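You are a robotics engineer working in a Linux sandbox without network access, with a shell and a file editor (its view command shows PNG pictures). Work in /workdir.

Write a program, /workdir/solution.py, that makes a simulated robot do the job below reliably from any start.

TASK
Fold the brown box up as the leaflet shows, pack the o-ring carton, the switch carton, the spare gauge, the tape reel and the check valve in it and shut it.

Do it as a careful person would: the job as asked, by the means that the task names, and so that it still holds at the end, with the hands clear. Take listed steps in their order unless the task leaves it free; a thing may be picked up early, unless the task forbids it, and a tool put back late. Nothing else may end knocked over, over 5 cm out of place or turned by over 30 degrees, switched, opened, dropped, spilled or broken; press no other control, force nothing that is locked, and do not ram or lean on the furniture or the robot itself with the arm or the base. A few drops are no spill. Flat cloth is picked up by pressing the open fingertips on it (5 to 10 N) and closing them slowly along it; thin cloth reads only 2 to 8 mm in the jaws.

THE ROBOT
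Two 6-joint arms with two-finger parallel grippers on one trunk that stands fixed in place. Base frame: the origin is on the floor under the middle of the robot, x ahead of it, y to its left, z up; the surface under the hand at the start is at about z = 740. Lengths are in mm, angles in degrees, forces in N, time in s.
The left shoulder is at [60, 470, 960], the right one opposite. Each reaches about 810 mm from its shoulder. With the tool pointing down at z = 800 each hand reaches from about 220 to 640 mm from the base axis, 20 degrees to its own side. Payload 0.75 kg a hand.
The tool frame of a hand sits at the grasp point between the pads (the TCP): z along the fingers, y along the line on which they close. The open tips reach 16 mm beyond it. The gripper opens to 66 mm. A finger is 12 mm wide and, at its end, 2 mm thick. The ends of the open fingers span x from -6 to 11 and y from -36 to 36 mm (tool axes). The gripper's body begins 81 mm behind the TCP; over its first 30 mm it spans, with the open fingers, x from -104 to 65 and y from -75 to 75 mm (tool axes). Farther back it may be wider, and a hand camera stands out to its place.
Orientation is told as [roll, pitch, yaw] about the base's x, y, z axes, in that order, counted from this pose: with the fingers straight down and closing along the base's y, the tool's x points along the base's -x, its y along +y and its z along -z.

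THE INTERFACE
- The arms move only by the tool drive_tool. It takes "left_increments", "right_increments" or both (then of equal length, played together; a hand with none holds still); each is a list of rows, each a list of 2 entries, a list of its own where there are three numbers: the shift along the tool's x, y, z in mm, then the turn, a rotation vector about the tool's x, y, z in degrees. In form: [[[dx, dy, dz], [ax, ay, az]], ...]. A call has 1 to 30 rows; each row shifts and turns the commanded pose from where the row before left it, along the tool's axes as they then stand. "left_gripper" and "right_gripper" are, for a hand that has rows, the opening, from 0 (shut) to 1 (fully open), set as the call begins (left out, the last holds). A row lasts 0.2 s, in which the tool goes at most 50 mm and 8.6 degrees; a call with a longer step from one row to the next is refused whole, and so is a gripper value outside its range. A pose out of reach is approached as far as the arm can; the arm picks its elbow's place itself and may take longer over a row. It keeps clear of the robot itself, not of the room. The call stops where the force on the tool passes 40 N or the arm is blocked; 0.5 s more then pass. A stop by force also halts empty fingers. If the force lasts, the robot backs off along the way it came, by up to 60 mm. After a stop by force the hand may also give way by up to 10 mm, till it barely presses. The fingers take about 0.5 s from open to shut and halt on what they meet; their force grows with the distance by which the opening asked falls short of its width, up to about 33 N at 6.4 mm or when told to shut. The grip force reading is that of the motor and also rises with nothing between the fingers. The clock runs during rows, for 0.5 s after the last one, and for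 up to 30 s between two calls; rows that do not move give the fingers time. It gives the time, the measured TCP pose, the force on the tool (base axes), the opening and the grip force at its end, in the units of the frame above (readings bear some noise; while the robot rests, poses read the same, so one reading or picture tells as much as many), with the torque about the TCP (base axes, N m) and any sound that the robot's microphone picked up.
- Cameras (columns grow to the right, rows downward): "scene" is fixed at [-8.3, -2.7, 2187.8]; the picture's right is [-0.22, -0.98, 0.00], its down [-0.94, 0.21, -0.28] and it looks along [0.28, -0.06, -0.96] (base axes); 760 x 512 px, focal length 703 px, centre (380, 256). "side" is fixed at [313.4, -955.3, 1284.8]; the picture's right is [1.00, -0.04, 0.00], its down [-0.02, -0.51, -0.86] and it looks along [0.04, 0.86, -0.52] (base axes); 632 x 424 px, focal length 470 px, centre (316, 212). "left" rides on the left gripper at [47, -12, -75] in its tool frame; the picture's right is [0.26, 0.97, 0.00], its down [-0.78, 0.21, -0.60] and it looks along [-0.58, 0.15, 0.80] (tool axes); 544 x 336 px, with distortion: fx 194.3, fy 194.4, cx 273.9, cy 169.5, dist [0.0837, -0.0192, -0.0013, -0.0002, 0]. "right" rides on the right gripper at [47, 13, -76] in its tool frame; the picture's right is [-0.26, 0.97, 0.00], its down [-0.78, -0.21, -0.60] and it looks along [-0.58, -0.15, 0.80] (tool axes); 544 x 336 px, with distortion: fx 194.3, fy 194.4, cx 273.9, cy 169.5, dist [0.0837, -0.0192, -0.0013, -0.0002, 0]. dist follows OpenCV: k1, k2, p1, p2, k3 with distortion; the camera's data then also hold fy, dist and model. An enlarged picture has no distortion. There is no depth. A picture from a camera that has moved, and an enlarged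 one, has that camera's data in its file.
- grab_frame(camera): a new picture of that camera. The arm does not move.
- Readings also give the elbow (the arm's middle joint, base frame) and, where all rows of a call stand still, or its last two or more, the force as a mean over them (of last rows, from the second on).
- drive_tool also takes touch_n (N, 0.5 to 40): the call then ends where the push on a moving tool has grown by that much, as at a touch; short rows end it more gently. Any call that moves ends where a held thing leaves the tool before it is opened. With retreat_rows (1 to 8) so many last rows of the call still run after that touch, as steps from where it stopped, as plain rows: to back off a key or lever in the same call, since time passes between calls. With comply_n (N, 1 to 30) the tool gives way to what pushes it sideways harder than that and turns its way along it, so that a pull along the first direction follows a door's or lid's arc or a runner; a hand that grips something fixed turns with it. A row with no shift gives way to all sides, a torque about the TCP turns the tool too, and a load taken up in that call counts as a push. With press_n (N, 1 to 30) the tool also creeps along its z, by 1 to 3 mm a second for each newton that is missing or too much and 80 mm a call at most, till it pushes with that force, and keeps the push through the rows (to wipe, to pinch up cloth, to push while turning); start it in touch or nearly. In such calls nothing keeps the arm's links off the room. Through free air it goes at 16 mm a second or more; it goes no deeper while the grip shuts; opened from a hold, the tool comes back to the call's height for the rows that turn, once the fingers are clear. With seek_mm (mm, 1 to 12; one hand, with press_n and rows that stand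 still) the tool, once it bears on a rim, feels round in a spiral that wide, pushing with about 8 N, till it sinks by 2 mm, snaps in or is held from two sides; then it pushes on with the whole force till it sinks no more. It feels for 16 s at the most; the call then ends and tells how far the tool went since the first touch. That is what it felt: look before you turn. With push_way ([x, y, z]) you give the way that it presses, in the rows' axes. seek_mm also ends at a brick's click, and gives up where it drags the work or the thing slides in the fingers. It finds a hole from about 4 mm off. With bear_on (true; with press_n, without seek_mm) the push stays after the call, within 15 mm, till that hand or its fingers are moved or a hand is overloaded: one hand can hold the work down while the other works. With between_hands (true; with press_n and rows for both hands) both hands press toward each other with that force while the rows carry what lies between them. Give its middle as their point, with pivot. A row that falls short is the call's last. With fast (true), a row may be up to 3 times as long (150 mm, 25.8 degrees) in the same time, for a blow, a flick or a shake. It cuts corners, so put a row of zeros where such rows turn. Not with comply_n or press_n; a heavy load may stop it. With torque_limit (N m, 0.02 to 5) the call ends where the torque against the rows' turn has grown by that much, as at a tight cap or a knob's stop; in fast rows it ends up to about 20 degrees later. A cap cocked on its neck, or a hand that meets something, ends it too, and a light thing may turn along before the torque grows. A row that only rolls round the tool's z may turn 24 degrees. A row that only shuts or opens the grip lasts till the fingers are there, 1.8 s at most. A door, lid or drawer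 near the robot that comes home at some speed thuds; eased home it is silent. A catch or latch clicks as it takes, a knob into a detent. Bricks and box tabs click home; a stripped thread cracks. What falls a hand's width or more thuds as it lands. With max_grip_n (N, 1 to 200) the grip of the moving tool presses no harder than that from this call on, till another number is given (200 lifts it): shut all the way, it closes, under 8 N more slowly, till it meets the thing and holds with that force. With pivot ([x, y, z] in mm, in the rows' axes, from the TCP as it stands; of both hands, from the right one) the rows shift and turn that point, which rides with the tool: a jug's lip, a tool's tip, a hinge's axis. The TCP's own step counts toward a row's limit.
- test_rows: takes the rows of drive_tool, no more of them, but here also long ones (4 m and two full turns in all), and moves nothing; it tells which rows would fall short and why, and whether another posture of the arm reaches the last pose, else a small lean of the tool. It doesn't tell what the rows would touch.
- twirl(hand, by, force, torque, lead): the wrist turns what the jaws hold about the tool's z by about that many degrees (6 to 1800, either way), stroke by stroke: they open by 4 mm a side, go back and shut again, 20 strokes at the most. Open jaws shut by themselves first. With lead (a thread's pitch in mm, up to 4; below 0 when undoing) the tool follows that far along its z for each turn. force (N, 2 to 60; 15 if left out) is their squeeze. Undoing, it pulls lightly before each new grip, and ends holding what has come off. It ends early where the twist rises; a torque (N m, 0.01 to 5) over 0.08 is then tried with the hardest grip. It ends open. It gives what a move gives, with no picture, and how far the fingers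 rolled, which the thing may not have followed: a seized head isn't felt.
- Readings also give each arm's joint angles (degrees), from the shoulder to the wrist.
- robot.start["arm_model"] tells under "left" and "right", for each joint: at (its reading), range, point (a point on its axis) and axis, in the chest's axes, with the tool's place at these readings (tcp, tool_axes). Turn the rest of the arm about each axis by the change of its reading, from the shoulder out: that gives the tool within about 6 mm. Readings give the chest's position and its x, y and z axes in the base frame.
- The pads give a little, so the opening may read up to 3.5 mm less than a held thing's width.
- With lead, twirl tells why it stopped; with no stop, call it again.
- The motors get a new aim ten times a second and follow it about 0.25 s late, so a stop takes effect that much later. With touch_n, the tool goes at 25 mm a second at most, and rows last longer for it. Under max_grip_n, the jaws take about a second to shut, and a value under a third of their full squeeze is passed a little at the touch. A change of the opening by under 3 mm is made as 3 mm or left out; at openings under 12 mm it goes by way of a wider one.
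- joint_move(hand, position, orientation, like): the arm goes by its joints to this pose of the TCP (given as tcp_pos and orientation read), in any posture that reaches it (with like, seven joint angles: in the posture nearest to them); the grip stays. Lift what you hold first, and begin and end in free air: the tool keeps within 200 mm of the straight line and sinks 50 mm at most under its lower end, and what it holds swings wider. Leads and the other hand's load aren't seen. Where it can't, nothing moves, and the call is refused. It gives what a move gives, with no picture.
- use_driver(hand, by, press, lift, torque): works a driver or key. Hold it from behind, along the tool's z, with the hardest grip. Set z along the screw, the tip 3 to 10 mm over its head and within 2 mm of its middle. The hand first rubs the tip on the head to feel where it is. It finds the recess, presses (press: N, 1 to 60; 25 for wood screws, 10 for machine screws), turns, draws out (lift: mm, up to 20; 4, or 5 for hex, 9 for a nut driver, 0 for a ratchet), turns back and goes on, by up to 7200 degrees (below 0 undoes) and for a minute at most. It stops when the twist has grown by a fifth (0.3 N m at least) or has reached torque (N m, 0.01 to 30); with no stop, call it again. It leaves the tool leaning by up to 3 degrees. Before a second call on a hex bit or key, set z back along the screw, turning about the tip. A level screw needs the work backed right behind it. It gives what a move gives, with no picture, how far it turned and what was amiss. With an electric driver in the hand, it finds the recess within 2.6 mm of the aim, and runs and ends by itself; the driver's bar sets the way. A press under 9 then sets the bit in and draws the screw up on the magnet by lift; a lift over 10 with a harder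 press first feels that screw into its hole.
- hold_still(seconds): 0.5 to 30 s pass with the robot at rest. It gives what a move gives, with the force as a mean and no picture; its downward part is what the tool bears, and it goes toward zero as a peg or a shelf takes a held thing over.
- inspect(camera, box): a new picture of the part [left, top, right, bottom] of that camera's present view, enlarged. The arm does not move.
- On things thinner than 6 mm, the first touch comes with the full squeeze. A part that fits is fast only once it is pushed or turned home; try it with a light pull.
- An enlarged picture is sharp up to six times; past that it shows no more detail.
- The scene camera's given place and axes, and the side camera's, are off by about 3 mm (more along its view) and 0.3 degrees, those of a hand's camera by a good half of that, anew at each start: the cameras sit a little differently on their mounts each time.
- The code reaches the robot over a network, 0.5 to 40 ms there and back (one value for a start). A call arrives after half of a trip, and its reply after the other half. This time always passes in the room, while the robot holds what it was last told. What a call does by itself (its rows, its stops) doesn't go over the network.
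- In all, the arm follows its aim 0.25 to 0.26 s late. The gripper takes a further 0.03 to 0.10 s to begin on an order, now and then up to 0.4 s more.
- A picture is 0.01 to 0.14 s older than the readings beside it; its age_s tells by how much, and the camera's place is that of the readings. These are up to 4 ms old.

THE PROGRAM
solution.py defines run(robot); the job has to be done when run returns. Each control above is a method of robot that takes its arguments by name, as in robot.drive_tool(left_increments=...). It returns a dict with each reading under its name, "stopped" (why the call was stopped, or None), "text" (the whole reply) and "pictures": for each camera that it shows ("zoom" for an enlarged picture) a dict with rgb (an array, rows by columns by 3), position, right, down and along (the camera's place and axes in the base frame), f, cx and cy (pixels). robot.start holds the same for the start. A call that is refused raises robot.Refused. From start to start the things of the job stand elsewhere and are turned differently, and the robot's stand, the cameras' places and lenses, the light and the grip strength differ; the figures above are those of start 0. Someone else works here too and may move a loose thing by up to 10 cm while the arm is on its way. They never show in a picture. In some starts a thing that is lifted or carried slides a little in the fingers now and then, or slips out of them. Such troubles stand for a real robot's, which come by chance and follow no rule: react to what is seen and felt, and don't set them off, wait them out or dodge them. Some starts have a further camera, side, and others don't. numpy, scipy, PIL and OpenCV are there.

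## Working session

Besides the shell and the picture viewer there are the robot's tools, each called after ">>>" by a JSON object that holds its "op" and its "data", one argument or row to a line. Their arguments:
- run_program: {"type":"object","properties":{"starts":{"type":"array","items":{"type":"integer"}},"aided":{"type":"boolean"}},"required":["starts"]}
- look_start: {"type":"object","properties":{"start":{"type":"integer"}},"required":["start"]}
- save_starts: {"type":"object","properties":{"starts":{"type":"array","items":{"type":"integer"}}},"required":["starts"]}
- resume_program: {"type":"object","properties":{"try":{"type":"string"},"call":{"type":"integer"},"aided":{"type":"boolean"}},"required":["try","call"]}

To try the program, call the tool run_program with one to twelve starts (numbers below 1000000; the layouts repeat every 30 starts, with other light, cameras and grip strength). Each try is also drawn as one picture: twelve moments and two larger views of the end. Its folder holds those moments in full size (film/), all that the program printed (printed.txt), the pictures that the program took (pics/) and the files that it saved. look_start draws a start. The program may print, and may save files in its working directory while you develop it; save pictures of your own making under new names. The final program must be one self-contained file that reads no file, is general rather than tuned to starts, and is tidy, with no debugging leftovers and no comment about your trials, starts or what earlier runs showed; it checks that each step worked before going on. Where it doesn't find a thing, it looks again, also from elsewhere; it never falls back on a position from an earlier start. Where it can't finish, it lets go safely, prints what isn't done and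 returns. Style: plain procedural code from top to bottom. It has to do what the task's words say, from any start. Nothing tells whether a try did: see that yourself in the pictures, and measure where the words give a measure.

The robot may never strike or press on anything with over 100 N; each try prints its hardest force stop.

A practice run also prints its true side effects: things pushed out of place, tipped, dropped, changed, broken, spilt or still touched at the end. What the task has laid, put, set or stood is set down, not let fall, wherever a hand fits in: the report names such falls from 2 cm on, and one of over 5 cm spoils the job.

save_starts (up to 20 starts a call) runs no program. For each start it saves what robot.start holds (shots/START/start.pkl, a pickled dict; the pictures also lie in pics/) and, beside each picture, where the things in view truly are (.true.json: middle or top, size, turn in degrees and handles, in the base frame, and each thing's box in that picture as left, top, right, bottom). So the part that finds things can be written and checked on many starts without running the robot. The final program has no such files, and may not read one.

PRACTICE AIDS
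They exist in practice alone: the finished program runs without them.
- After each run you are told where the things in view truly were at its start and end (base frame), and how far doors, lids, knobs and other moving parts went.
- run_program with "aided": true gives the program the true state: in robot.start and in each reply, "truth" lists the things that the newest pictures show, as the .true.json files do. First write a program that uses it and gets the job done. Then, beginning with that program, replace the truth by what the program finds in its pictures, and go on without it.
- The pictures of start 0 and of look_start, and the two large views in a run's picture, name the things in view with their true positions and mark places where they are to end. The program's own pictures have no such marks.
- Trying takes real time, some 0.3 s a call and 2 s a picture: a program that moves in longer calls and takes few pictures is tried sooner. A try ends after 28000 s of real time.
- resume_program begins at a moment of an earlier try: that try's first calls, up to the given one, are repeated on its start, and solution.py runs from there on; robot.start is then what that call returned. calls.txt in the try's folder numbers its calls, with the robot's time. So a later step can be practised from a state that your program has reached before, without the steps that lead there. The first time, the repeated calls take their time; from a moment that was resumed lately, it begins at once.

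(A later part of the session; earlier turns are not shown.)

```bash
cd /workdir; cat ops.py
```

```text
SHIFTS = {"side+": (-70, -35, 0, 35, 70), "side-": (-70, -35, 0, 35, 70), "inner": (-22, 0, 22),
          "wing+": (-45, -20, 10), "wing-": (-10, 20, 45), "flap": (-50, 0, 50)}
WIDTH = {"side+": 52.9, "side-": 52.9, "inner": 51.2, "wing+": 44.5, "wing-": 44.5, "flap": 44.5}
REST = np.zeros(3)


def sprung(angle):
    """Where a crease comes to rest after being bent this far."""
    return max(0.0, 0.58 * angle - 8)


def crease(name, shift=0.0):
    """A point on a crease, so far along it from the panel's middle; the ways out, up and along."""
    parent, point, way, _ = PANELS[name]
    R, t = placed(S.box)[parent]
    out, middle = np.array([*way, 0.0]), GRIDS[name].mean(0)
    along = np.cross(out, UP)
    place = np.array([*point, 0.0])
    return R @ (place + along * ((middle - place) @ along + shift)) + t, R @ out, R[:, 2], R @ along


def raised(pose, height=55.0):
    return (pose[0] + height * UP, *pose[1:])


def slants(shifts):
    """Ways for either hand to stand across a crease, each with how much it is disliked."""
    return [((slant / 45) ** 2 + (shift / 90) ** 2, hand, shift, slant, flip)
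            for hand in HANDS for shift in shifts for slant in range(-35, 36, 7) for flip in (1, -1)]


def others_than(name):
    return card_points(S.box, [n for n in PANELS if n not in family(name)]), 0, 12


def go(poses, grips=None):
    """Bring hands from where they wait to poses over the work."""
    drive({hand: swing(hand, raised(pose, 40)[:2]) + line((pose[0] + 40 * UP, pose[1], REST), (*pose[:2], REST), 20)
           for hand, pose in poses.items()}, {hand: pose[2] for hand, pose in poses.items()}, wait=3)


def pinch_pose(name, shift, slant, flip, angle, width):
    """One fingertip just inside a crease, the other beyond the panel's edge and turned up by an angle."""
    point, out, up, along = crease(name, shift)
    tip = point - 7 * out + (1.5 + 5 * abs(np.sin(np.radians(slant)))) * up
    T = turn(along, angle)
    return tip + T @ out * width / 2, T @ frame(turn(out, slant) @ -up, flip * out), width


def plan_pinch(name):
    def poses(hand, *way):
        flat = pinch_pose(name, *way, -2.6, 66)
        return [raised(flat), flat] + [pinch_pose(name, *way, angle, 55) for angle in (23, 46)]
    point, out = crease(name)[:2]
    overhang = shortfall(point[0] + out[0] * (WIDTH[name] + 7) - S.table.front, 3, 10)
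    options = [((slant / 10) ** 2 + (shift / 150) ** 2 + overhang, hand, shift, slant, flip) for hand in HANDS
               for shift in SHIFTS[name] for slant in (-12, -8, -4, 0, 4, 8, 12) for flip in (1, -1)]
    return ranked(options, poses, [around(), others_than(name)])[0]


def pinch(name):
    """Start a flat panel: pinch it between its edge and its crease, and roll it up."""
    cost, (hand, *way) = plan_pinch(name)
    note("pinch", name, round(cost, 2), hand, way)
    afford(cost)
    out, amend = crease(name)[1], np.eye(3)
    span, flat = min(66, WIDTH[name] + 12), -np.degrees(3 / (WIDTH[name] + 7))

    def at(angle, width, push, inward=0.0):
        (p, R, _), tip = pinch_pose(name, *way, angle, width), pinch_pose(name, *way, angle, 0)[0]
        return tip + amend @ (p - tip), amend @ R, -push * UP - inward * out

    def rolled():
        across = where(hand)[1][:, 1]
        return np.degrees(np.arcsin(across[2] * np.sign(across @ out)))
    go({hand: (*raised(at(flat, span, 0), 30)[:2], span)})
    look_close(hand, low=name)
    move(hand, raised(at(flat, span, 0), 6), pace=8)
    settle(hand)
    aim, top, push = flat - 0.2, 0.0, 16.0
    move(hand, at(aim, span, 0), at(aim, span, push), pace=4)
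    for _ in range(3):
        if rolled() - flat > 0.45:
            aim -= rolled() - flat
            move(hand, at(aim, span, push))
    move(hand, grip=25, wait=5, max_grip_n=11)
    width = opening(hand)
    show(hand, "shut")
    for angle in (2, 6, 10, 15, 20, 25, 31, 37, 44):
        if opening(hand) < WIDTH[name] - 12:
            break
        force = S.reply[hand + "_contact_force"]
        push = min(22 + max(0.0, 16 - force[2]), push + min(6.0, 0.7 * (34 - np.linalg.norm(force))))
        move(hand, at(angle, width - angle / 12, push * (1 - 0.3 * (angle / 46) ** 3), 3), pace=8, wait=0, max_grip_n=14 if angle > 2 else 11)
        note("    r%d ph%.1f th%.1f w%.1f P%.0f" % (angle, rolled(), true_angles().get(name, 0), opening(hand) - WIDTH[name], push), np.degrees(rotvec(pinch_pose(name, *way, angle, 0)[1].T @ where(hand)[1])), np.round(S.reply[hand + "_contact_force"]))
        amend = turn(np.degrees(rotvec(pinch_pose(name, *way, angle, 0)[1] @ where(hand)[1].T)), 0.8) @ amend
        top = rolled() if opening(hand) > WIDTH[name] - 12 else top
    S.box[name], amend = min(sprung(top), 11 if name == "inner" else 90), np.eye(3)
    move(hand, (None, None, -6 * UP), wait=0)
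    move(hand, (S.arm[hand].goal[0] + 4 * UP, None, REST), grip=opening(hand) + 3.5, pace=6, wait=1)
    show(hand, "eased")
    for _ in range(3):
        move(hand, raised(at(min(angle, 30), 66, 0), 8), raised(at(min(angle, 12), 66, 0), 14), raised(at(0, 66, 0), 40), grip=66, pace=10)
        show(hand, "PINCHED %s %.0f(%.0f)" % (name, S.box[name], true_angles().get(name, 0)))
        if name != "inner" or in_place(hand_view(hand)):
            return
        snap("hanging", 150, hand, True)
        move(hand, at(0, 66, 0), at(0, 66, 6), (at(0, 66, 0)[0] + 6 * out + 3 * UP, None, REST), pace=5)
    raise Trouble("the blank hangs on the hand")


def started(name):
    """Whether a panel stands far enough off the table for a fingertip to get under it."""
    return S.box[name] > 10


def hold_pose(hand, x, y, veer, tilt, roll):
    """Shut fingers standing on the card at a place given in the box's axes."""
    p = box_point(x, y, 3 + 3 * np.sin(np.radians(tilt)))
    away = p - SHOULDER[hand]
    return p, lean(np.degrees(np.arctan2(away[1], away[0])) + veer, tilt, roll), 0


def stands(hand, places):
    """Ways for a hand to stand on these places, each with how much it is disliked."""
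    return [((tilt / 60) ** 2 + (veer / 80) ** 2, hand, x, y, veer, tilt, roll) for x, y in places
            if box_point(x, y)[0] > S.table.front + 12 for veer in (-40, -20, 0, 20, 40) for tilt in (15, 25, 35, 45) for roll in (-90, 0, 90)]


def plan_hold(hand, places, card, partner):
    """How a hand can hold the box down, clear of the card and of the other hand."""
    def poses(*option):
        return [raised(hold_pose(*option)), hold_pose(*option)]
    return ranked(stands(hand, places), poses, [around(), (card, 2, 12), (hand_points(partner), 25, 60)])[0]


def plan_pair(options, poses_of, obstacles, places, card):
    """The best way for one hand to work while the other holds the box down."""
    ways, pairs = ranked(options, poses_of, obstacles), []
    for hand in HANDS:
        for cost, way in [w for w in ways if w[1][0] == hand][:3]:
            more, hold = plan_hold(other(hand), places, card, poses_of(*way))
            pairs.append((cost + more, way, hold))
    return min(pairs, key=lambda pair: pair[0])


def hold_down(hold, force):
    hand, (p, R, _) = hold[0], hold_pose(*hold)
    move(hand, (p + 8 * UP, R), pace=12, wait=0)
    move(hand, p, (p, R, -force * UP), pace=4)


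def let_go(hand):
    p = S.arm[hand].goal[0]
    move(hand, (p, None, REST), p + 8 * UP, p + 60 * UP, pace=12, wait=0)


def between(goal, k):
    """The box, part of the way from how it is to a goal."""
    return {**S.box, **{name: S.box[name] + k * (value - S.box[name]) for name, value in goal.items()}}


def drag(x, y, yaw):
    """Slide the box over the table under the fingertips of both hands."""
    goal = {"x": x, "y": y, "yaw": S.box["yaw"] + wrap(yaw - S.box["yaw"])}
    front = HANDS[int(np.cos(np.radians(S.box["yaw"])) > 0)]

    def spot(k, place):
        R, t = placed(between(goal, k))["base"]
        return R @ [*place, 0] + t

    def poses(hand, *hold):
        p, R, _ = hold_pose(hand, *hold)
        return [(p + spot(k, hold[:2]) - spot(0, hold[:2]) + z * UP, R, 0) for k, z in ((0, 55), (0, 0), (0.5, 0), (1, 0))]
    holds = {}
    for hand, ys in ((front, (-30, -60) if S.box["front"] > 5 else (-60, -110)), (other(front), (220, 265))):
        options = [(dislike + (y == ys[0]) / 2, hand, x, y, *way) for dislike, _, x, y, *way in stands(hand, [(0, y) for y in ys])]
        holds[hand] = ranked(options, poses, [around(), (card_points(S.box), 2, 12)])[0][1]
    note("drag", np.array(list(goal.values())), holds)
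    go({hand: raised(hold_pose(*hold), 40) for hand, hold in holds.items()})
    paths = {}
    for hand, hold in holds.items():
        p, R, _ = hold_pose(*hold)
        way = [p + spot(k, hold[1:3]) - spot(0, hold[1:3]) for k in np.linspace(0, 1, 21)]
        paths[hand] = [(p, R, -7 * UP)] + [(b, R, 2.8 * unit(b - a) - 7 * UP) for a, b in zip(way, way[1:])]
    drive({hand: route(hand, [path[0][0] + 6 * UP], 12) for hand, path in paths.items()}, wait=0)
    drive({hand: route(hand, [path[0][0], path[0]], 4) for hand, path in paths.items()}, wait=1)
    drive({hand: route(hand, path[1:], 30) for hand, path in paths.items()})

    def lack(hand):
        return (paths[hand][-1][0] - where(hand)[0]) * [1, 1, 0]
    for _ in range(3):
        note("   lack", lack("left"), lack("right"), angles())
        if max(np.linalg.norm(lack(hand)) for hand in HANDS) > 4:
            drive({hand: route(hand, [S.arm[hand].goal[0] + np.clip(lack(hand), -20, 20)], 6) for hand in HANDS})
    ends = {hand: paths[hand][-1][0] - lack(hand) for hand in HANDS}
    drive({hand: route(hand, [(p, None, -7 * UP), (p, None, REST), p + 8 * UP, p + 60 * UP], 12) for hand, p in ends.items()}, wait=0)
    S.box.update(goal)


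def bend_pose(name, box, shift, slant, flip, lap):
    """The outer finger behind a panel of the box as it would stand, lapping the panel's edge."""
    _, point, way, _ = PANELS[name]
    R, t = placed(box)[name]
    way, middle = np.array([*way, 0.0]), GRIDS[name].mean(0)
    along, out = np.cross(way, UP), placed(box)["base"][0] @ way
    edge = R @ (np.array([*point, -1.5]) + along * (middle @ along + shift) + WIDTH[name] * way) + t
    tip = edge - lap * (UP if R @ way @ out > 0 else R @ way)
    tip[2] = max(tip[2], TABLE + 4) + 5 * abs(np.sin(np.radians(slant)))
    return tip - 33 * out, frame(turn(out, slant) @ -UP, flip * out), 66


def plan_bend(name, goal):
    root = next(iter(goal))
    states = [between(goal, k) for k in np.linspace(0, 1, 5)]
    card = np.vstack([card_points(box) for box in states])
    y0 = 0 if PANELS[root][0] == "base" else 215
    places = [(x, y0 + y) for x in (-60, 0, 60) for y in (-60, 60)]

    def poses(hand, *way):
        path = [bend_pose(name, box, *way, 10) for box in states]
        return [raised(path[0])] + path
    return plan_pair(slants(SHIFTS[name]), poses, [around(), others_than(root)], places, card)


def bend(name, goal):
    """With the box held down, push a panel by its edge till the creases stand at the goal's angles."""
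    cost, (hand, *way), hold = plan_bend(name, goal)
    note("bend", name, round(cost, 2), hand, way, hold)
    afford(cost)
    root = next(iter(goal))
    go({hand: raised(bend_pose(name, S.box, *way, 0), 25), hold[0]: raised(hold_pose(*hold), 60)})
    look_close(hand, low=name)
    hold_down(hold, 15)
    hinge, out, _, along = crease(root)

    def at(k, lap, effort=1.0):
        box = between(goal, k)
        p, R, _ = bend_pose(name, box, *way, lap)
        arm = p + 33 * out - hinge
        arm -= (arm @ along) * along
        push = (1.0 * box[root] + 15) * np.cross(along, arm) / (arm @ arm) - 2.2 * max(0.0, unit(arm) @ out) * out
        return p, R, effort * push
    lap = min(14, bend_pose(name, S.box, 0, 0, 1, 0)[0][2] - TABLE - 3)
    p, R, _ = at(0, lap)
    move(hand, (p + 7 * out + 25 * UP, R), p + 7 * out, pace=8)
    move(hand, at(0, lap, 0), *[at(k, lap) for k in np.linspace(0, 0.5, 16)], pace=4)
    move(hand, *[at(k, lap) for k in np.linspace(0.5, 1, 16)], pace=4)
    high = np.inf
    for _ in range(4):
        p, R, push = S.arm[hand].goal
        before, high = high, where(hand)[0][2] - p[2]
        show(hand, "press %.1f" % push[2])
        if high < 1 or push[2] < -22 or before - 0.8 < high < 6:
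            break
        move(hand, (p, R, push - min(7.0, 2.5 * high) * UP))
    move(hand, *[at(k, lap, max(0.0, 2.5 * k - 1.5)) for k in np.linspace(1, 0.35, 10)], pace=8, wait=0)
    move(hand, S.arm[hand].goal[0] + 5 * out, S.arm[hand].goal[0] + 5 * out + 50 * UP, pace=12, wait=0)
    let_go(hold[0])
    S.box.update({crease: sprung(angle) for crease, angle in goal.items()})


def ear_pose(name, hand, veer, tilt, flip, angle, width):
    """Fingers astride an ear that stands at an angle, leaning along it away from their shoulder."""
    side = PANELS[name][0]
    sx, sy = np.sign(GRIDS[name].mean(0)[:2])
    R, t = placed({**S.box, name: angle, side: 90})[name]
    p = R @ [sx * 132, sy * (83.25 + 46), 0] + t
    across = placed({**S.box, name: max(angle, -15), side: 90})[name][0][:, 2]
    away = p - SHOULDER[hand]
    z = lean(np.degrees(np.arctan2(away[1], away[0])) + veer, tilt)[:, 2]
    return p, frame(z - (z @ across) * across, flip * across), width


def plan_ear(name, far):
    def poses(*way):
        first = ear_pose(name, *way, S.box[name], 36)
        return [raised(first), first] + [ear_pose(name, *way, angle, 11) for angle in np.linspace(max(S.box[name], -15), far, 9)]
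    options = [((tilt / 30) ** 2, hand, veer, tilt, flip) for hand in HANDS
               for veer, tilt in [(0, 0)] + [(v, t) for v in (-40, 0, 40) for t in (12, 24)] for flip in (1, -1)]
    card = np.vstack([card_points({**S.box, name: angle}) for angle in (S.box[name], 60, 120)])
    return plan_pair(options, poses, [around(), others_than(PANELS[name][0])], [(x, y) for x in (-55, 0, 55) for y in (-55, 0, 55)], card)


def fold_ear(name, far):
    """With the box held down, take an ear between the fingers and turn it well past square so that it stays."""
    cost, way, hold = plan_ear(name, far)
    hand, side = way[0], PANELS[name][0]
    note("ear", name, round(cost, 2), way, hold)
    afford(cost)

    def at(angle, effort):
        return (*ear_pose(name, *way, angle, 0)[:2], effort * placed({**S.box, name: angle})[name][0][:, 2])
    lie = crease(side)[1] * 45 * np.cos(np.radians(S.box[side]))
    p, R, _ = at(S.box[name], 0)
    go({hand: (p + lie + 50 * UP, R, 36), hold[0]: raised(hold_pose(*hold), 70)})
    look_close(hand)
    hold_down(hold, 12)
    p, R, _ = at(S.box[name], 0)
    first = max(S.box[name], -15)
    move(hand, (p + lie + 25 * UP, R), p + lie, at(first, 0), pace=8, wait=1)
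    move(hand, grip=5.5, wait=7)
    show(hand, "forked")
    move(hand, *[at(angle, np.clip(angle / 150, 0.2, 0.5)) for angle in np.linspace(first, far, 26)], pace=8)
    snap("far", 150, hand)
    move(hand, *[at(angle, 0) for angle in np.linspace(far, 88, 12)], pace=8, wait=0)
    p = S.arm[hand].goal[0]
    move(hand, grip=16, wait=2)
    move(hand, p + 6 * UP, p + 60 * UP, pace=12, wait=0)
    let_go(hold[0])
    S.box.update({name: sprung(far), side: 90.0})


def squeeze_pose(name, tilt, flip, angle, gap):
    """One finger behind an ear that stands at an angle, the other so far outside the side wall."""
    sx, sy = np.sign(GRIDS[name].mean(0)[:2])
    inside, along = 47 * np.sin(np.radians(angle)) + 1.5, 47 * np.cos(np.radians(angle))
    width, across = min(66, inside + 1.5 + gap), unit(box_point(1, 0) - box_point(0, 0))
    p = box_point(sx * (101.5 - inside + width / 2), sy * (83.25 + along + 10 + max(0.0, -sy * tilt) / 4), 32)
    return p, turn(across, -tilt) @ frame(-UP, flip * across), width


def plan_squeeze(name):
    def poses(hand, *way):
        path = [squeeze_pose(name, *way, angle, gap) for angle, gap in ((50, 20), (120, 20), (175, 0))]
        return [raised(path[0])] + path
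    options = [((tilt / 25) ** 2, hand, tilt, flip) for hand in HANDS for tilt in range(-24, 25, 8) for flip in (1, -1)]
    card = np.vstack([card_points({**S.box, name: angle}) for angle in (90, 130)])
    return plan_pair(options, poses, [around(), others_than(PANELS[name][0])], [(x, y) for x in (-55, 0, 55) for y in (-55, 0, 55)], card)


def squeeze_ear(name):
    """With the box held down, squeeze an ear flat against its side wall, so that it comes to rest square."""
    cost, (hand, *way), hold = plan_squeeze(name)
    note("squeeze", name, round(cost, 2), hand, way, hold)
    afford(cost)
    first = S.box[name] - 25
    go({hand: raised(squeeze_pose(name, *way, first, 30), 50), hold[0]: raised(hold_pose(*hold), 70)})
    look_close(hand)
    hold_down(hold, 12)
    move(hand, *[squeeze_pose(name, *way, angle, 30)[:2] for angle in np.linspace(first, 120, 8)], pace=8, wait=0)
    for angle, gap in ((128, 16), (136, 11), (145, 7), (154, 4), (164, 2), (178, 0), (165, 0), (152, 0), (138, 0), (120, 0), (85, 2)):
        p, R, width = squeeze_pose(name, *way, angle, gap)
        move(hand, (p, R), pace=5, grip=width, wait=7 if width < 12 else 1, max_grip_n=10)
        if angle in (145, 178, 120):
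            snap(str(angle), 150, hand)
    move(hand, squeeze_pose(name, *way, 75, 12)[0], grip=squeeze_pose(name, *way, 75, 12)[2], pace=5)
    let_go(hand)
    let_go(hold[0])
    S.box[name] = 93.0


# How the front wall rolls: the angles of its three creases, the hand's tilt, and how far from the edge it pushes.
ROLL = np.array([(0, 0, 11, 40, 15), (20, 4, 20, 40, 15), (58, 11, 27, 40, 20), (89, 20, 35, 40, 36),
                 (91, 62, 37, 38, 36), (91, 92, 42, 18, 20), (91, 95, 61, 0, 13)], float)


def roll_state(k):
    *angles, tilt, lap = (np.interp(k, range(len(ROLL)), column) for column in ROLL.T)
    return {**S.box, **{name: max(angle, S.box[name]) for name, angle in zip(("front", "rim", "inner"), angles)}}, tilt, lap


def roll_pose(shift, slant, flip, k, width=None, gap=6):
    """The inner finger on the inner wall's outer face and, without a width, the outer one so far behind the front wall."""
    box, tilt, lap = roll_state(k)
    R, t = placed(box)["inner"]
    hinge, out, _, along = crease("front")
    T, wall = turn(along, -tilt), -R[:, 1]
    back = turn(along, 22 - tilt) @ UP
    edge = R @ [shift, -197.5, -1.5] + t
    tip = edge - 15 * back + 2 * T @ out if np.cross(wall, back) @ along > 0 else edge - lap * wall
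    tip -= back * min(0.0, tip[2] - TABLE - 3)
    if width is None:
        inward = placed(box)["front"][0][:, 2]
        width = min(60.0, gap - ((tip - hinge) @ inward + 1.5) / (T @ out @ inward))
    return tip + T @ out * width / 2, T @ frame(turn(out, slant) @ -UP, flip * out), width, R[:, 2]


def plan_roll():
    def poses(hand, *way):
        path = [roll_pose(*way, k, width)[:3] for k, width in ((0, 0), (1, 0), (2, 40), (3, 40), (4, None), (5, None), (6, None))]
        return [raised(path[0])] + path
    card = np.vstack([card_points(roll_state(k)[0]) for k in (0, 3, 4)])
    options = [((slant / 6) ** 2 + (shift / 60) ** 2, hand, shift, slant, flip)
               for hand in HANDS for shift in (-20, 0, 20) for slant in (-12, -6, 0, 6, 12) for flip in (1, -1)]
    return plan_pair(options, poses, [around(), others_than("front")], [(x, y) for x in (-40, 0, 40) for y in (30, 60)], card)


def roll_front():
    """With the box held down, raise the front wall, roll the inner wall over the ears and squeeze its tabs home."""
    cost, (hand, *way), hold = plan_roll()
    note("roll", round(cost, 2), hand, way, hold)
    afford(cost)
    out, fresh = crease("front")[1], S.box["front"] < 25

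    def at(k, width, effort=1.0, gap=6):
        p, R, _, push = roll_pose(*way, k, width, gap)
        return p, R, effort * (np.interp(k, (2, 3, 4, 5), (1, 3, 3, 0.5)) * push - 2.0 * max(0.0, 1 - k / 2) * out)
    p, R, _ = at(0, 0) if fresh else at(2, 44)
    go({hand: (p + 10 * out + 40 * UP, R, 0 if fresh else 44), hold[0]: raised(hold_pose(*hold), 70)})
    look_close(hand, low="inner" if fresh else "front")
    hold_down(hold, 15)
    if fresh:
        p, R, _ = at(0, 0)
        move(hand, (p + 10 * out + 20 * UP, R), p + 10 * out, pace=8)
        move(hand, at(0, 0, 0), *[at(k, 0) for k in np.linspace(0, 1.6, 20)], pace=4)
        for k, width in ((1.7, 10), (1.8, 20), (1.9, 30), (2, 40)):
            move(hand, at(k, width), pace=8, grip=width, wait=1)
        snap("open", 150, hand)
        move(hand, *[at(k, 40) for k in np.linspace(2, 3, 16)], pace=5)
        snap("3", 150, hand)
    else:
        for k in (2, 2.25, 2.5, 2.75, 3):
            move(hand, at(k, None, 0, 0), pace=5, grip=roll_pose(*way, k, None, 0)[2], wait=1)
            snap("again", 150, hand)
    for k in (3.3, 3.6, 4, 4.33, 4.67, 5, 5.33, 5.67, 6):
        move(hand, at(k, None), pace=4, grip=roll_pose(*way, k)[2], wait=1)
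        if k in (3.6, 4, 5, 6):
            snap(str(k), 150, hand)
    S.box.update(front=51.0, rim=54.0, inner=60.0, **dict.fromkeys(("side+", "side-", "front ear+", "front ear-"), 90.0))
    move(hold[0], (None, None, -9 * UP), wait=0)
    seat_tabs(hand, *at(6, None)[:2], roll_pose(*way, 6)[2] + 8)
    let_go(hand)
    let_go(hold[0])


def seat_tabs(hand, p, R, width):
    """Squeeze the inner wall against the front wall, draw it down into the slots and press on the rim."""
    hinge, out = crease("front")[:2]
    p = np.array([*p[:2], TABLE + 12])
    move(hand, (p + 2 * out, R, -2 * UP), pace=4, grip=width)
    snap("low", 150, hand)
    show(other(hand), "holder")
    p += out * ((hinge - 3.4 * out - p) @ out)
    for _ in range(7):
        move(hand, (p + UP, None, REST), pace=3, grip=0, wait=7, max_grip_n=200)
        snap("shut", 150, hand)
        if opening(hand) < 9.6:
            break
        move(hand, p - 4 * UP, grip=opening(hand) + 4, wait=3)
    show(other(hand), "holder")
    move(hand, wait=5, max_grip_n=5)
    snap("eased", 150, hand)
    move(hand, (p - 3 * UP, None, -8 * UP), pace=2)
    snap("drawn", 150, hand)
    move(hand, (p - 6 * UP, None, -14 * UP), pace=2)
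    snap("drawn", 150, hand)
    move(hand, (p - 6 * UP, None, REST), grip=24, wait=3, max_grip_n=200)
    snap("freed", 150, hand)
    move(hand, p + 61 * UP, pace=10, wait=0)
    rim = box_point(0, -81, 57)
    move(hand, rim + 12 * UP, grip=0, wait=5)
    settle(hand)
    move(hand, rim, (rim, None, -22 * UP), pace=3)
    show(hand, "rim")
```

```bash
cd /workdir; cat lid.py; cat main.py; cat dev.py
```

```text
# How the lid comes over: the angles of the back wall and of the lid's crease, and how far from that it is pushed.
SWING = np.array([(0, 0, 125), (42, 24, 120), (70, 29, 115), (90, 38, 110), (90, 58, 110), (90, 79, 110), (90, 92, 110)], float)


def lid_state(k, flap=None):
    back, lid = (np.interp(k, range(len(SWING)), [first, *column[1:]])
                 for first, column in zip((min(S.box["back"], 20), min(S.box["lid"], 10)), SWING.T))
    return {**S.box, "back": back, "lid": lid, "flap": S.box["flap"] if flap is None else flap}


def front_hand():
    return HANDS[int(np.cos(np.radians(S.box["yaw"])) > 0)]


def clash(poses, boxes, skip):
    """How near a hand comes to the card, other than the panels it is to touch, as both move."""
    names = [name for name in PANELS if name not in skip]
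    return shortfall(min(room(pose, card_points(box, names)) for pose, box in zip(poses, boxes)), 0, 10)


def poke_pose(name, box, spot, way, veer, tilt, roll):
    """Shut fingertips on a spot of a panel's outer face, leaning toward the box's back (1) or front (-1)."""
    R, t = placed(box)[name]
    axes = lean(S.box["yaw"] + 90 * way + veer, tilt, roll)
    tip = R @ [*spot, -1.5] + t + axes @ (np.tanh(4 * R[:, 2] @ axes) * [-5.5, -2, 0])
    while name == "lid" and room((tip, axes, 0), np.linspace((-30, 302.5, 0), (30, 302.5, 0), 13) @ R.T + t) < 1:
        tip -= R[:, 2]
    return tip + max(0.0, TABLE + 18 - tip[2]) * UP, axes, 0


def rim_pose(*way):
    return poke_pose("rim", S.box, (0, -144), 1, *way)


def watch_pose(*way):
    p, R, _ = rim_pose(*way)
    return p - 70 * R[:, 2], R, 66


def push_pose(k, veer, tilt, roll):
    spot = (0, 139.6 + np.interp(k, range(len(SWING)), SWING[:, 2]))
    return poke_pose("lid", lid_state(k), spot, -1, veer, tilt - np.interp(k, (4, 6), (0, 10)), roll)


def tuck_pose(k, flap, *way):
    return poke_pose("flap", lid_state(k, flap), (0, 302.5 + np.interp(k, (4.75, 5), (30, 16))), 1, *way)


def plan_lid():
    """How one hand holds the rim and tucks the flap in, and how the other pushes the lid over."""
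    pushes, tucks = (0, 1, 2, 3, 4, 6), ((4, None), (4, 125), (5, 106))

    def push_poses(hand, *way):
        return [push_pose(k, *way) for k in pushes]

    def tuck_poses(hand, *way):
        return [tuck_pose(*state, *way) for state in tucks] + [rim_pose(*way), watch_pose(*way)]
    leans = [(veer, tilt, roll) for veer in (-30, -15, 0, 15, 30) for tilt in (50, 57) for roll in (0, 180)]
    push = ranked([((way[0] / 40) ** 2 + clash(push_poses(0, *way), map(lid_state, pushes), ["lid", "flap"]), other(front_hand()), *way)
                   for way in leans], push_poses, [around()])[0]
    tuck = ranked([((way[0] / 30) ** 2 + clash(tuck_poses(0, *way), [lid_state(*state) for state in tucks], ["flap", *family("front")]), front_hand(), *way)
                   for way in leans], tuck_poses, [around()])[0]
    return push[0] + tuck[0], push[1], tuck[1]


def flap_pose(shift, slant, lag, flip, k):
    """Fingers astride the flap as the lid is lifted; they lag behind its turn by so many degrees."""
    R, t = placed(lid_state(k, S.box["flap"] - lag * k))["flap"]
    return R @ [shift, 329, 0] + t, frame(turn(R[:, 2], slant) @ -R[:, 1], flip * R[:, 2]), 10


def lift_lid():
    """Take the lid by its flap and lift it, so that it stays off the table."""
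    def poses(hand, *way):
        p, R, _ = flap_pose(*way, 0)
        return [(p - 40 * R[:, 2], R, 34)] + [flap_pose(*way, k) for k in (0, 0.5, 1)]
    options = [((slant / 40) ** 2 + (shift / 50) ** 2 + (lag / 25) ** 2, other(front_hand()), shift, slant, lag, flip)
               for shift in (-30, 0, 30) for slant in (-30, -15, 0, 15, 30) for lag in (0, 7, 14, 21, 28) for flip in (1, -1)]
    cost, (hand, *way) = ranked(options, poses, [around()])[0]
    note("lift", round(cost, 2), hand, way)
    afford(cost)
    go({hand: poses(hand, *way)[0]})
    look_close(hand)
    move(hand, flap_pose(*way, 0)[:2], pace=8)
    move(hand, grip=0, wait=7, max_grip_n=10)
    snap("grip", 250, hand)
    if not 0.9 < opening(hand) < 6:
        raise Trouble("the flap is not between the fingers")
    move(hand, *[flap_pose(*way, k)[:2] for k in np.linspace(0, 1, 20)], pace=10)
    snap("up", 250, hand)
    move(hand, *[flap_pose(*way, k)[:2] for k in np.linspace(1, 0.4, 10)], pace=10)
    move(hand, grip=30, wait=3)
    p, R, _ = S.arm[hand].goal
    move(hand, p - 50 * R[:, 2], pace=12, wait=0)
    S.box.update(back=10.0, lid=0.0, flap=S.box["flap"] - 6)


def shut_lid():
    """With the box held by its rim, push the lid over; then guide its flap in behind the front wall and press it shut."""
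    cost, (back, *push_way), (front, *tuck_way) = plan_lid()
    note("lid", round(cost, 2), push_way, tuck_way)
    afford(cost)
    rear = unit(box_point(0, 1) - box_point(0, 0))

    def push(k, force):
        return (*push_pose(k, *push_way)[:2], force * placed(lid_state(k))["lid"][0][:, 2])

    def tuck(k, flap, gap=0.0):
        (p, R, _), inward = tuck_pose(k, flap, *tuck_way), placed(lid_state(k, flap))["flap"][0][:, 2]
        return p - gap * inward, R, max(0.0, flap - S.box["flap"]) / 22 * inward
    p, R, _ = rim_pose(*tuck_way)
    go({front: (p - 40 * R[:, 2], R, 0)})
    look_close(front)
    p = rim_pose(*tuck_way)[0]
    move(front, p + 8 * UP, pace=10)
    settle(front)
    move(front, p, (p, R, -12 * UP), pace=4)
    show(front, "rim")
    if S.box["back"] + S.box["lid"] < 25:
        lift_lid()
    p, R, _ = push(0, 0)
    p -= min(8.0, p[2] - TABLE - 18) * UP
    go({back: (p + 90 * rear + 90 * UP, R, 0)})
    move(back, p + 90 * rear, p, pace=10)
    snap("under", 250, back)
    for k in (1, 2, 3, 4):
        move(back, *[push(j, min(1.3, 0.5 * j)) for j in np.linspace(k - 1, k, 10)], pace=7)
        snap("push", 220, back)
    move(back, push(4.2, 1.3), push(4, 0.8), pace=4)
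    p = S.arm[front].goal[0]
    move(front, (p, None, REST), p + 6 * UP, p + 10 * UP - 45 * rear, tuck(4, S.box["flap"], 12)[0] - 25 * rear,
         tuck(4, S.box["flap"], 12), pace=8)
    settle(front)
    snap("near", 150, front)
    flaps = np.linspace(S.box["flap"], 125, 14)
    drive({front: route(front, [tuck(4, flap) for flap in flaps], 4), back: route(back, [push(4, f) for f in np.linspace(0.8, 1.8, 14)])})
    snap("tucked", 150, front)
    show(back)
    steps = np.linspace(4, 5, 16)
    drive({front: route(front, [tuck(k, np.interp(k, (4, 4.75, 5), (125, 120, 106))) for k in steps], 8),
           back: route(back, [push(k, 2) for k in steps], 8)})
    snap("in", 150, front)
    p, R, _ = S.arm[front].goal
    move(front, (p - 50 * R[:, 2], R, REST), pace=8, wait=0)
    snap("left", 150, back)
    move(back, *[push(k, 2) for k in np.linspace(5, 6, 8)], push(6, 6), pace=4)
    snap("pressed", 150, back)
    let_go(back)
    snap("end", 150, back)


def look_at_lid():
    """See from the front and from above where the box lies and how its lid stands."""
    hand, *way = plan_lid()[2]
    go({hand: watch_pose(*way)})
    views = [hand_view(hand)]
    park()
    fit_lid(views + [scene_view(box_point(0, 60, 50), 290)])


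def fit_lid(views):
    """Set the box's place and the angles of its back wall and lid to those whose outline fits these views best."""
    def score(box):
        return sum(outlined(view, placed(box)) for view in views) + 0.3 * (box["back"] + box["lid"])
    for view in views:
        view.brown = np.where(view.brown > 0, 1, -1) * ~np.isnan(view.card)
    folds = [{"back": back, "lid": lid} for back in np.arange(0.0, 91, 6) for lid in np.arange(0.0, min(91, back + 31), 6)]
    for slides, sidesteps in ((range(-24, 25, 6), range(-15, 16, 3)), ((-3, 0, 3), range(-3, 4))):
        S.box = max(({**S.box, **fold, **dict(zip("xy", box_point(0, y)))} for y in slides for fold in folds), key=score)
        S.box = max(({**S.box, **dict(zip("xy", box_point(x, 0))), "yaw": S.box["yaw"] + spin} for x in sidesteps for spin in range(-4, 5, 2)), key=score)
    fold = {name: S.box[name] for name in ("back", "lid")}
    fit_box(views, {"x": 3, "y": 3, "yaw": 2, "back": 4, "lid": 4, "flap": 8}, (6, 4, 3))
    S.box.update(fold)


def facing():
    """1 where the lid lies to the robot's right, -1 where it lies to its left."""
    return -np.sign(np.cos(np.radians(S.box["yaw"])))


def pair(name):
    """The far and the near one of two like panels."""
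    return (name + "-", name + "+")[::int(facing())]


def station(name=None):
    """Where the box is best worked on: in the middle, or off to one side for its long creases."""
    x, y = max(372, S.table.front + 76), 10
    if name and "ear" in name and name == pair(name[:-1])[1]:
        x = max(x, 408)
    if name and name[:-1] in ("side", "wing"):
        x, y = 405, 110
        if name == pair(name[:-1])[1] and not started(name):
            x, y = max(408, S.table.front + 125 + WIDTH[name]), 90
    return x, y * facing(), 90 + 90 * facing()


def work_zone():
    """The part of the table that the box is going to cover."""
    names = [None, *pair("side"), *pair("wing")]
    return footprint([S.box] + [{**S.box, **dict(zip(POSE, station(name)))} for name in names])


def clear_table():
    """Put aside the things that lie where the box is to be worked on."""
    for _ in range(12):
        find_things()
        zone = work_zone()
        close = [name for name, place in S.things.items() if (zone[:, :2] @ place[:2] + zone[:, 2]).max() < 62]
        if not close:
            return
        plans = {name: plan_carry(name, free_places(name, zone), False) for name in close}
        name = min(close, key=lambda name: plans[name][0])
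        attempt(carry, name, plans[name], 40)
    raise Trouble("things lie in the way")


def bring(goal, plan):
    """Drag the box to the best place near a station, unless the next step's plan is as good where it lies."""
    def cost(x, y, yaw):
        lying, S.box = S.box, {**S.box, "x": x, "y": y, "yaw": yaw}
        zone = footprint([S.box])
        total = plan()[0] + shortfall((S.leaflet[:, :2] @ zone[:, :2].T + zone[:, 2]).max(1).min(), 5, 20)
        S.box = lying
        return total
    for tries in range(4):
        pose = np.array([S.box[name] for name in POSE])
        here = cost(*pose) + S.setbacks // 2 if (abs(wrap(pose - goal)) < (45, 50, 7 + tries)).all() else np.inf
        if here < 2:
            return
        there, shift = min((cost(goal[0] + shift, *goal[1:]) + abs(shift) / 30, shift) for shift in (-12, 0, 15, 30))
        if here < there + 1 + tries:
            return
        clear_table()
        attempt(drag, goal[0] + shift, *goal[1:])
        look_over()


def retreat():
    """Let go of whatever is held, and draw both hands off the work."""
    for hand in sorted(HANDS, key=opening, reverse=True):
        for _ in range(3):
            p, R, _ = S.arm[hand].goal
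            try:
                if p[2] < 900:
                    move(hand, (p, R, REST), grip=min(66, opening(hand) + 16) if opening(hand) > 1 else 0, wait=4, max_grip_n=200)
                    move(hand, p - 25 * R[:, 2], p - 25 * R[:, 2] + 50 * UP, pace=10)
                break
            except Trouble as trouble:
                print("While drawing back:", trouble)


def attempt(action, *arguments):
    """Do one action; where it is stopped, draw back so that it can be tried in another way."""
    try:
        result = action(*arguments)
        S.setbacks = 0
        return result
    except Trouble as trouble:
        print(f"{action.__name__} was stopped: {trouble}")
        S.setbacks += 1
        retreat()


def start_panel(name):
    """Pinch a panel till it stands off the table."""
    for _ in range(14):
        if started(name):
            return
        bring(station(name), lambda: plan_pinch(name))
        attempt(pinch, name)
        look_over()
    raise Trouble(f"the {name} panel does not come off the table")


def raise_panel(name, far, least):
    """Bend a panel so far, again and again, till it rests at the least angle that will do."""
    for tries in range(7):
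        if S.box[name] >= least - tries:
            return
        start_panel(name)
        bring(station(name), lambda: plan_bend(name, {name: far}))
        attempt(bend, name, {name: min(170, far + 4 * tries)})
        look_over(*family(name))
        if S.box[name] < 35:
            S.box.update(dict.fromkeys(family(name), 0.0))
    raise Trouble(f"the {name} panel does not stay up")


def turn_ear(name):
    """Turn an ear in till it rests square."""
    for _ in range(7):
        if S.box[name] >= 86:
            return
        if S.box[name] < 55:
            bring(station(name), lambda: plan_ear(name, 150))
            attempt(fold_ear, name, 150)
        else:
            bring(station(name), lambda: plan_squeeze(name))
            attempt(squeeze_ear, name)
        look_over(PANELS[name][0], name)
    raise Trouble(f"the {name} does not stay in")


def raise_sides():
    clear_table()
    far, near = pair("side")
    start_panel(near)
    for name in (far, near):
        raise_panel(name, 166, 84)


def turn_ears():
    for names in zip(pair("front ear"), pair("back ear")):
        for name in names:
            turn_ear(name)


def lock_front():
    """Roll the front wall over the ears till its tabs are heard to go home."""
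    S.clicks = 0
    for _ in range(6):
        start_panel("inner")
        bring(station(), plan_roll)
        attempt(roll_front)
        S.box.update(front=90.0, rim=90.0, inner=90.0)
        look_over("front")
        if S.clicks >= 2 and S.box["front"] > 80:
            S.box["front"] = 90.0
            return
        S.box.update(dict.fromkeys(family("front"), 0.0) if S.box["front"] < 25 else {"rim": 54.0, "inner": 60.0})
    raise Trouble("the tabs of the front wall are not home")


def raise_lid_edges():
    far, near = pair("wing")
    start_panel(near)
    for name, reach, least in ((far, 170, 87), (near, 170, 87), ("flap", 130, 60)):
        raise_panel(name, reach, least)


def packed(name):
    """Whether a thing was last seen inside the box's walls."""
    if name not in S.things:
        return False
    local = (body(name, *S.things[name]) - box_point(0, 0)) @ rot_z(np.radians(S.box["yaw"]))
    return abs(local[:, 0]).max() < 94 and -73 < local[:, 1].min() and local[:, 1].max() < 86


def pack():
    """Put the things in the box one by one, till all are seen to lie in it."""
    bring(station(), plan_lid)
    laid = set()
    for _ in range(18):
        find_things()
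        loose = [name for name in THINGS if name not in laid or not packed(name)]
        if not loose:
            return
        for name in [name for name in loose if name in S.things][:1]:
            plan = plan_carry(name, box_places(name), True)
            if plan[0] > 5 and packed(name):
                laid.add(name)
                continue
            if plan[0] > 5:
                plan = min(plan, plan_carry(name, free_places(name, work_zone()), False), key=lambda plan: plan[0])
            laid = laid | {name} if attempt(carry, name, plan, 72) else laid - {name}
        look_over()
    raise Trouble("not in the box: " + ", ".join(name for name in THINGS if not packed(name)))


def shut():
    """Bring the lid over till it is seen to stay shut."""
    S.things = {}
    for _ in range(6):
        attempt(shut_lid)
        attempt(look_at_lid)
        if S.box["back"] > 80 and S.box["back"] + S.box["lid"] > 170:
            return
    raise Trouble("the lid does not stay shut")


STEPS = [("finding the blank", calibrate), ("raising the sides", raise_sides), ("turning the ears in", turn_ears),
         ("locking the front wall", lock_front), ("creasing the lid's wings and flap", raise_lid_edges),
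         ("packing", pack), ("shutting the lid", shut)]
import pickle,json,time
np.set_printoptions(precision=1,suppress=True,linewidth=170)
TR={}
CAP=[2700]
class OutOfTime(Exception): pass
def heard(r):
    if r.get('time_s',0)>CAP[0]: CAP[0]+=100; raise OutOfTime()
    for t in r.get('truth',[]): TR[t['name']]=t
    for l in r['text'].split('\n'):
        if not l.startswith(('time_s','left_','right_','chest','left joints allow','right joints allow','taken','stops so far')) and 'times;' not in l: print('  !!',l[:200])
SHORT={'right side':'side+','left side':'side-','right front ear':'front ear+','left front ear':'front ear-','right back ear':'back ear+','left back ear':'back ear-','front wall':'front','wall top':'rim','inner wall':'inner','back wall':'back','lid':'lid','lid flap':'flap','right lid wing':'wing+','left lid wing':'wing-'}
AB=lambda n:''.join(w[0] for w in n[:-1].split()).upper()+n[-1] if n[-1] in '+-' else n
def true_angles(): return {SHORT[n[10:]]:t['now'] for n,t in TR.items() if 'now' in t}
LAST={}
def angles():
    ta=true_angles(); b=TR.get('brown box'); r=' '.join('%s=%.0f'%(AB(n),a) for n,a in ta.items() if abs(a-LAST.get(n,0))>.9); LAST.update({n:a for n,a in ta.items() if abs(a-LAST.get(n,0))>.9})
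    if b:
        v=np.r_[b['centre'],b['yaw']]
        if abs(wrap(v-LAST.get('b',0))).max()>.9: LAST['b']=v; r+=' box %s'%v
    return r
def show(h,tag=''):
    p,R=where(h); b=TR.get('brown box',{}); g=S.arm[h].goal
    print(tag,h[0],'d',p-g[0],'rot',np.degrees(rotvec(R@g[1].T)),'F',np.array(S.reply.get(h+'_mean force',S.reply[h+'_contact_force'])),'w',S.reply[h+'_gripper_width'],S.reply[h+'_grasp_force'],'|',angles())
def proj(pic,P):
    D=np.asarray(P,float)-np.asarray(pic['position']); z=D@pic['along']
    return pic['cx']+pic['f']*(D@pic['right'])/z,pic['cy']+pic['f']*(D@pic['down'])/z
CAMS={}
def zoom(cam,P,half):
    if cam not in CAMS: CAMS[cam]=S.robot.start['pictures'].get(cam) or S.robot.grab_frame(camera=cam)['pictures'][cam]
    pic=CAMS[cam]; P=np.array(P,float); u,v=proj(pic,P); w=pic['f']*half/np.linalg.norm(P-pic['position']); H,W=pic['rgb'].shape[:2]
    r=S.robot.inspect(camera=cam,box=[int(max(0,u-w)),int(max(0,v-w*.67)),int(min(W,u+w)),int(min(H,v+w*.67))]); heard(r)
    return r['pictures']['zoom']
NS=[0]
SNAPS=False
SNAP_STAGES=[6]
def snap(tag,half=170,hand=None,force=False):
    if not (SNAPS or force) or 'side' not in S.robot.start['pictures'] and 'side' not in CAMS: return show(hand,tag) if hand else None
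    NS[0]+=1
    try: im=np.ascontiguousarray(zoom('side',(S.arm[hand].goal[0]+box_point(0,0,30))/2 if hand else box_point(0,0,30),half)['rgb'][...,::-1])
    except Exception as e: return print('no snap',e)
    im=cv2.resize(im,(600,400),interpolation=cv2.INTER_AREA)
    cv2.putText(im,tag,(4,18),0,.6,(0,0,255),2); cv2.imwrite('snap%02d.png'%NS[0],im)
    if hand: show(hand,tag)
    else: print(tag,angles())
def overlay(view,camera,box,reach=3,scale=None):
    scale=scale or (2 if view.picture['rgb'].shape[1]<600 else 1)
    im=view.picture['rgb'].copy(); im[np.isnan(view.card),2]+=40
    im=cv2.resize(im,None,fx=scale,fy=scale,interpolation=cv2.INTER_CUBIC); poses=placed(box)
    for name,(R,t) in poses.items():
        P=np.c_[np.array(PANELS[name][3],float),np.zeros(len(PANELS[name][3]))]; P[:,2]=1.5*np.sign((camera[1]-t)@R[:,2])
        P=np.concatenate([np.linspace(a,b,14) for a,b in zip(P,np.roll(P,-1,0))])@R.T+t
        ok=((P-camera[1])@camera[0][:,2]>20)&(first_hit(poses,camera[1],P,name)>.97)
        px=(project(view.picture,camera,P)+.5)*scale-.5
        for a,b,o,o2 in zip(px,px[1:],ok,ok[1:]):
            if o and o2 and abs(a).max()<5000 and abs(b).max()<5000: cv2.line(im,tuple((a*16).astype(int)),tuple((b*16).astype(int)),(0,255,0),1,cv2.LINE_AA,4)
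    for name,local,px,n in find_edges(view,camera,poses,reach):
        for p in px: cv2.circle(im,tuple(((p+.5)*scale-.5).round().astype(int)),1,(255,0,0),-1)
    return im
def sheet(ims,cols,name='v/a.png',width=None):
    if width: ims=[cv2.resize(i,(width,int(i.shape[0]*width/i.shape[1])),interpolation=cv2.INTER_AREA) for i in ims]
    h=max(i.shape[0] for i in ims); w=max(i.shape[1] for i in ims); out=np.zeros((h*-(-len(ims)//cols),w*cols,3),np.uint8)
    for k,i in enumerate(ims): out[k//cols*h:k//cols*h+i.shape[0],k%cols*w:k%cols*w+i.shape[1]]=i
    cv2.imwrite(name,out[...,::-1])
NV=[0]
def seen(views,cameras,slack=None,agree=None):
    NV[0]+=1; pickle.dump((S.box,true_angles(),[(v.hand,c) for v,c in zip(views,cameras)],S.robot.n),open('look%02d.pkl'%NV[0],'wb')); sheet([overlay(v,c,S.box) for v,c in zip(views,cameras)],min(3,len(views)),'look%02d.jpg'%NV[0],660)
    b=TR.get('brown box'); ta=true_angles()
    if b: print('look%02d'%NV[0],''.join((v.hand or 's')[0] for v in views),sum(agree.values()) if agree else '',np.concatenate([np.zeros(0)]+[k for v,k in zip(views,slack.reshape(-1,6)) if v.hand]) if slack is not None else '','err',np.array([S.box['x']-b['centre'][0],S.box['y']-b['centre'][1],wrap(S.box['yaw']-b['yaw'])]),' '.join('%s=%.0f(%.0f)'%(AB(n),S.box[n],ta.get(n,0)) for n in list(PANELS)[1:] if abs(S.box[n]-ta.get(n,0))>3.5))
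TIMES={}
def times(): print('TIME',{k:(v[0],round(v[1]),v[2]) for k,v in TIMES.items()},'cpu %.0f'%time.process_time())
class Counted:
    def __init__(s,robot,n=0): s.r,s.n,s.start,s.Refused=robot,n,robot.start,robot.Refused
    def __getattr__(s,k):
        def f(**a):
            t=time.time(); r=getattr(s.r,k)(**a); s.n+=1
            e=TIMES.setdefault(k+a.get('camera','')[:1],[0,0,0]); e[0]+=1; e[1]+=time.time()-t; e[2]+=len(a.get('left_increments') or a.get('right_increments') or []); return r
        return f
def save(tag):
    d=dict(vars(S)); r=d.pop('robot'); pickle.dump((d,TR,CAMS,r.n),open(f'state_{tag}.pkl','wb')); print('== saved',tag,'at call',r.n)
def load(robot,run,tag):
    d,t,c,n=pickle.load(open(f'/workdir/runs/{run}/state_{tag}.pkl','rb')); vars(S).update(d); TR.update(t); CAMS.update(c); S.robot=Counted(robot,n); S.clicks=0; S.setbacks=0; S.chance=np.random.default_rng(1); angles()

def true_place(n):
    t=TR[n]; c=np.array(t['centre'][:2],float); yaw=t['yaw']
    if n=='spare gauge': c=c+7.5*rot_z(np.radians(yaw))[:2,1]; yaw-=90
    return (*c,yaw)
def true_things(): S.things={n:true_place(n) for n in THINGS if n in TR}
def seen_things():
    if TR: print('things',' '.join('%s %s%s'%(n[:2],np.array(S.things[n]).round().astype(int),(np.array(S.things[n][:2])-true_place(n)[:2]).round().astype(int) if n in TR else '') if n in S.things else n[:2]+' MISSING' for n in THINGS))
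def note(*a): print(*a)
def why(hand,poses):
    solved=[inverse(hand,p,R) for p,R,_ in poses]; q=np.array([s[0] for s in solved])
    c=np.vstack([p+(lambda c:c[c[:,2]<-1])(hand_solid(w)[1])@R.T for p,R,w in poses])
    return 'span %.0f lift %.0f pitch %.0f..%.0f r4 %.0f..%.0f r6 %.0f..%.0f jump %.0f plat %.0f tab %.0f'%(max(s[1] for s in solved),q[:,1].max(),q[:,4].min(),q[:,4].max(),q[:,3].min(),q[:,3].max(),q[:,5].min(),q[:,5].max(),abs(np.diff(q,axis=0)).max(),np.maximum(c[:,0]-175,c[:,2]-855).min(),c[:,2].min()-TABLE)

def play(robot,first=0,last=99,run=None,tag=None):
    import traceback
    if run: load(robot,run,tag or 's%d'%(first-1))
    else: S.reply=robot.start; note_mounts(robot.start); heard(robot.start); begin(Counted(robot))
    t0=time.time()
    for k,(what,step) in list(enumerate(STEPS))[first:last+1]:
        global SNAPS; SNAPS=k in SNAP_STAGES
        try: step()
        except Exception as e:
            print(traceback.format_exc(limit=-3)); print('FAILED',what,e); save('f%d'%k); snap('fail',220,force=True); return
        print('#### done',what,'t=%.0f real %.0f'%(S.reply['time_s'],time.time()-t0),' '.join('%s=%.0f'%(AB(n),a) for n,a in true_angles().items() if abs(a)>1)); save('s%d'%k)
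    times(); print('END',' '.join('%s=%.0f'%(AB(n),a) for n,a in true_angles().items() if abs(a)>1))

def probe(hand,name,tag):
    keep=(dict(S.box),S.offset[hand].copy(),S.arm[hand].goal); pr=globals()['print']; globals()['print']=lambda *a:None
    S.box[name]=S.box[name] or .01
    def tips():
        p,R=where(hand); point,out,up,along=crease(name); y=R[:,1]*np.sign(R[:,1]@out)*opening(hand)/2
        return np.array([[(p+k*y-point)@out,(p+k*y)[2]-TABLE] for k in (-1,1)]).ravel()
    a=tips(); fit_box([hand_view(hand)],{'x':6,'y':6,'yaw':2,name:3},(14,10,6,4,3)); b=tips(); globals()['print']=pr
    print('   probe',tag,'look%02d'%NV[0],'read',a,'seen',b,'angle %.1f'%S.box[name]); show(hand,'   '+tag); S.box,S.offset[hand],S.arm[hand].goal=keep
say=print
def print(*a):
    with open('log.txt','a') as f: say(*a,file=f)
    if str(a[0]).startswith(('FAILED','END')): say(*a)
```

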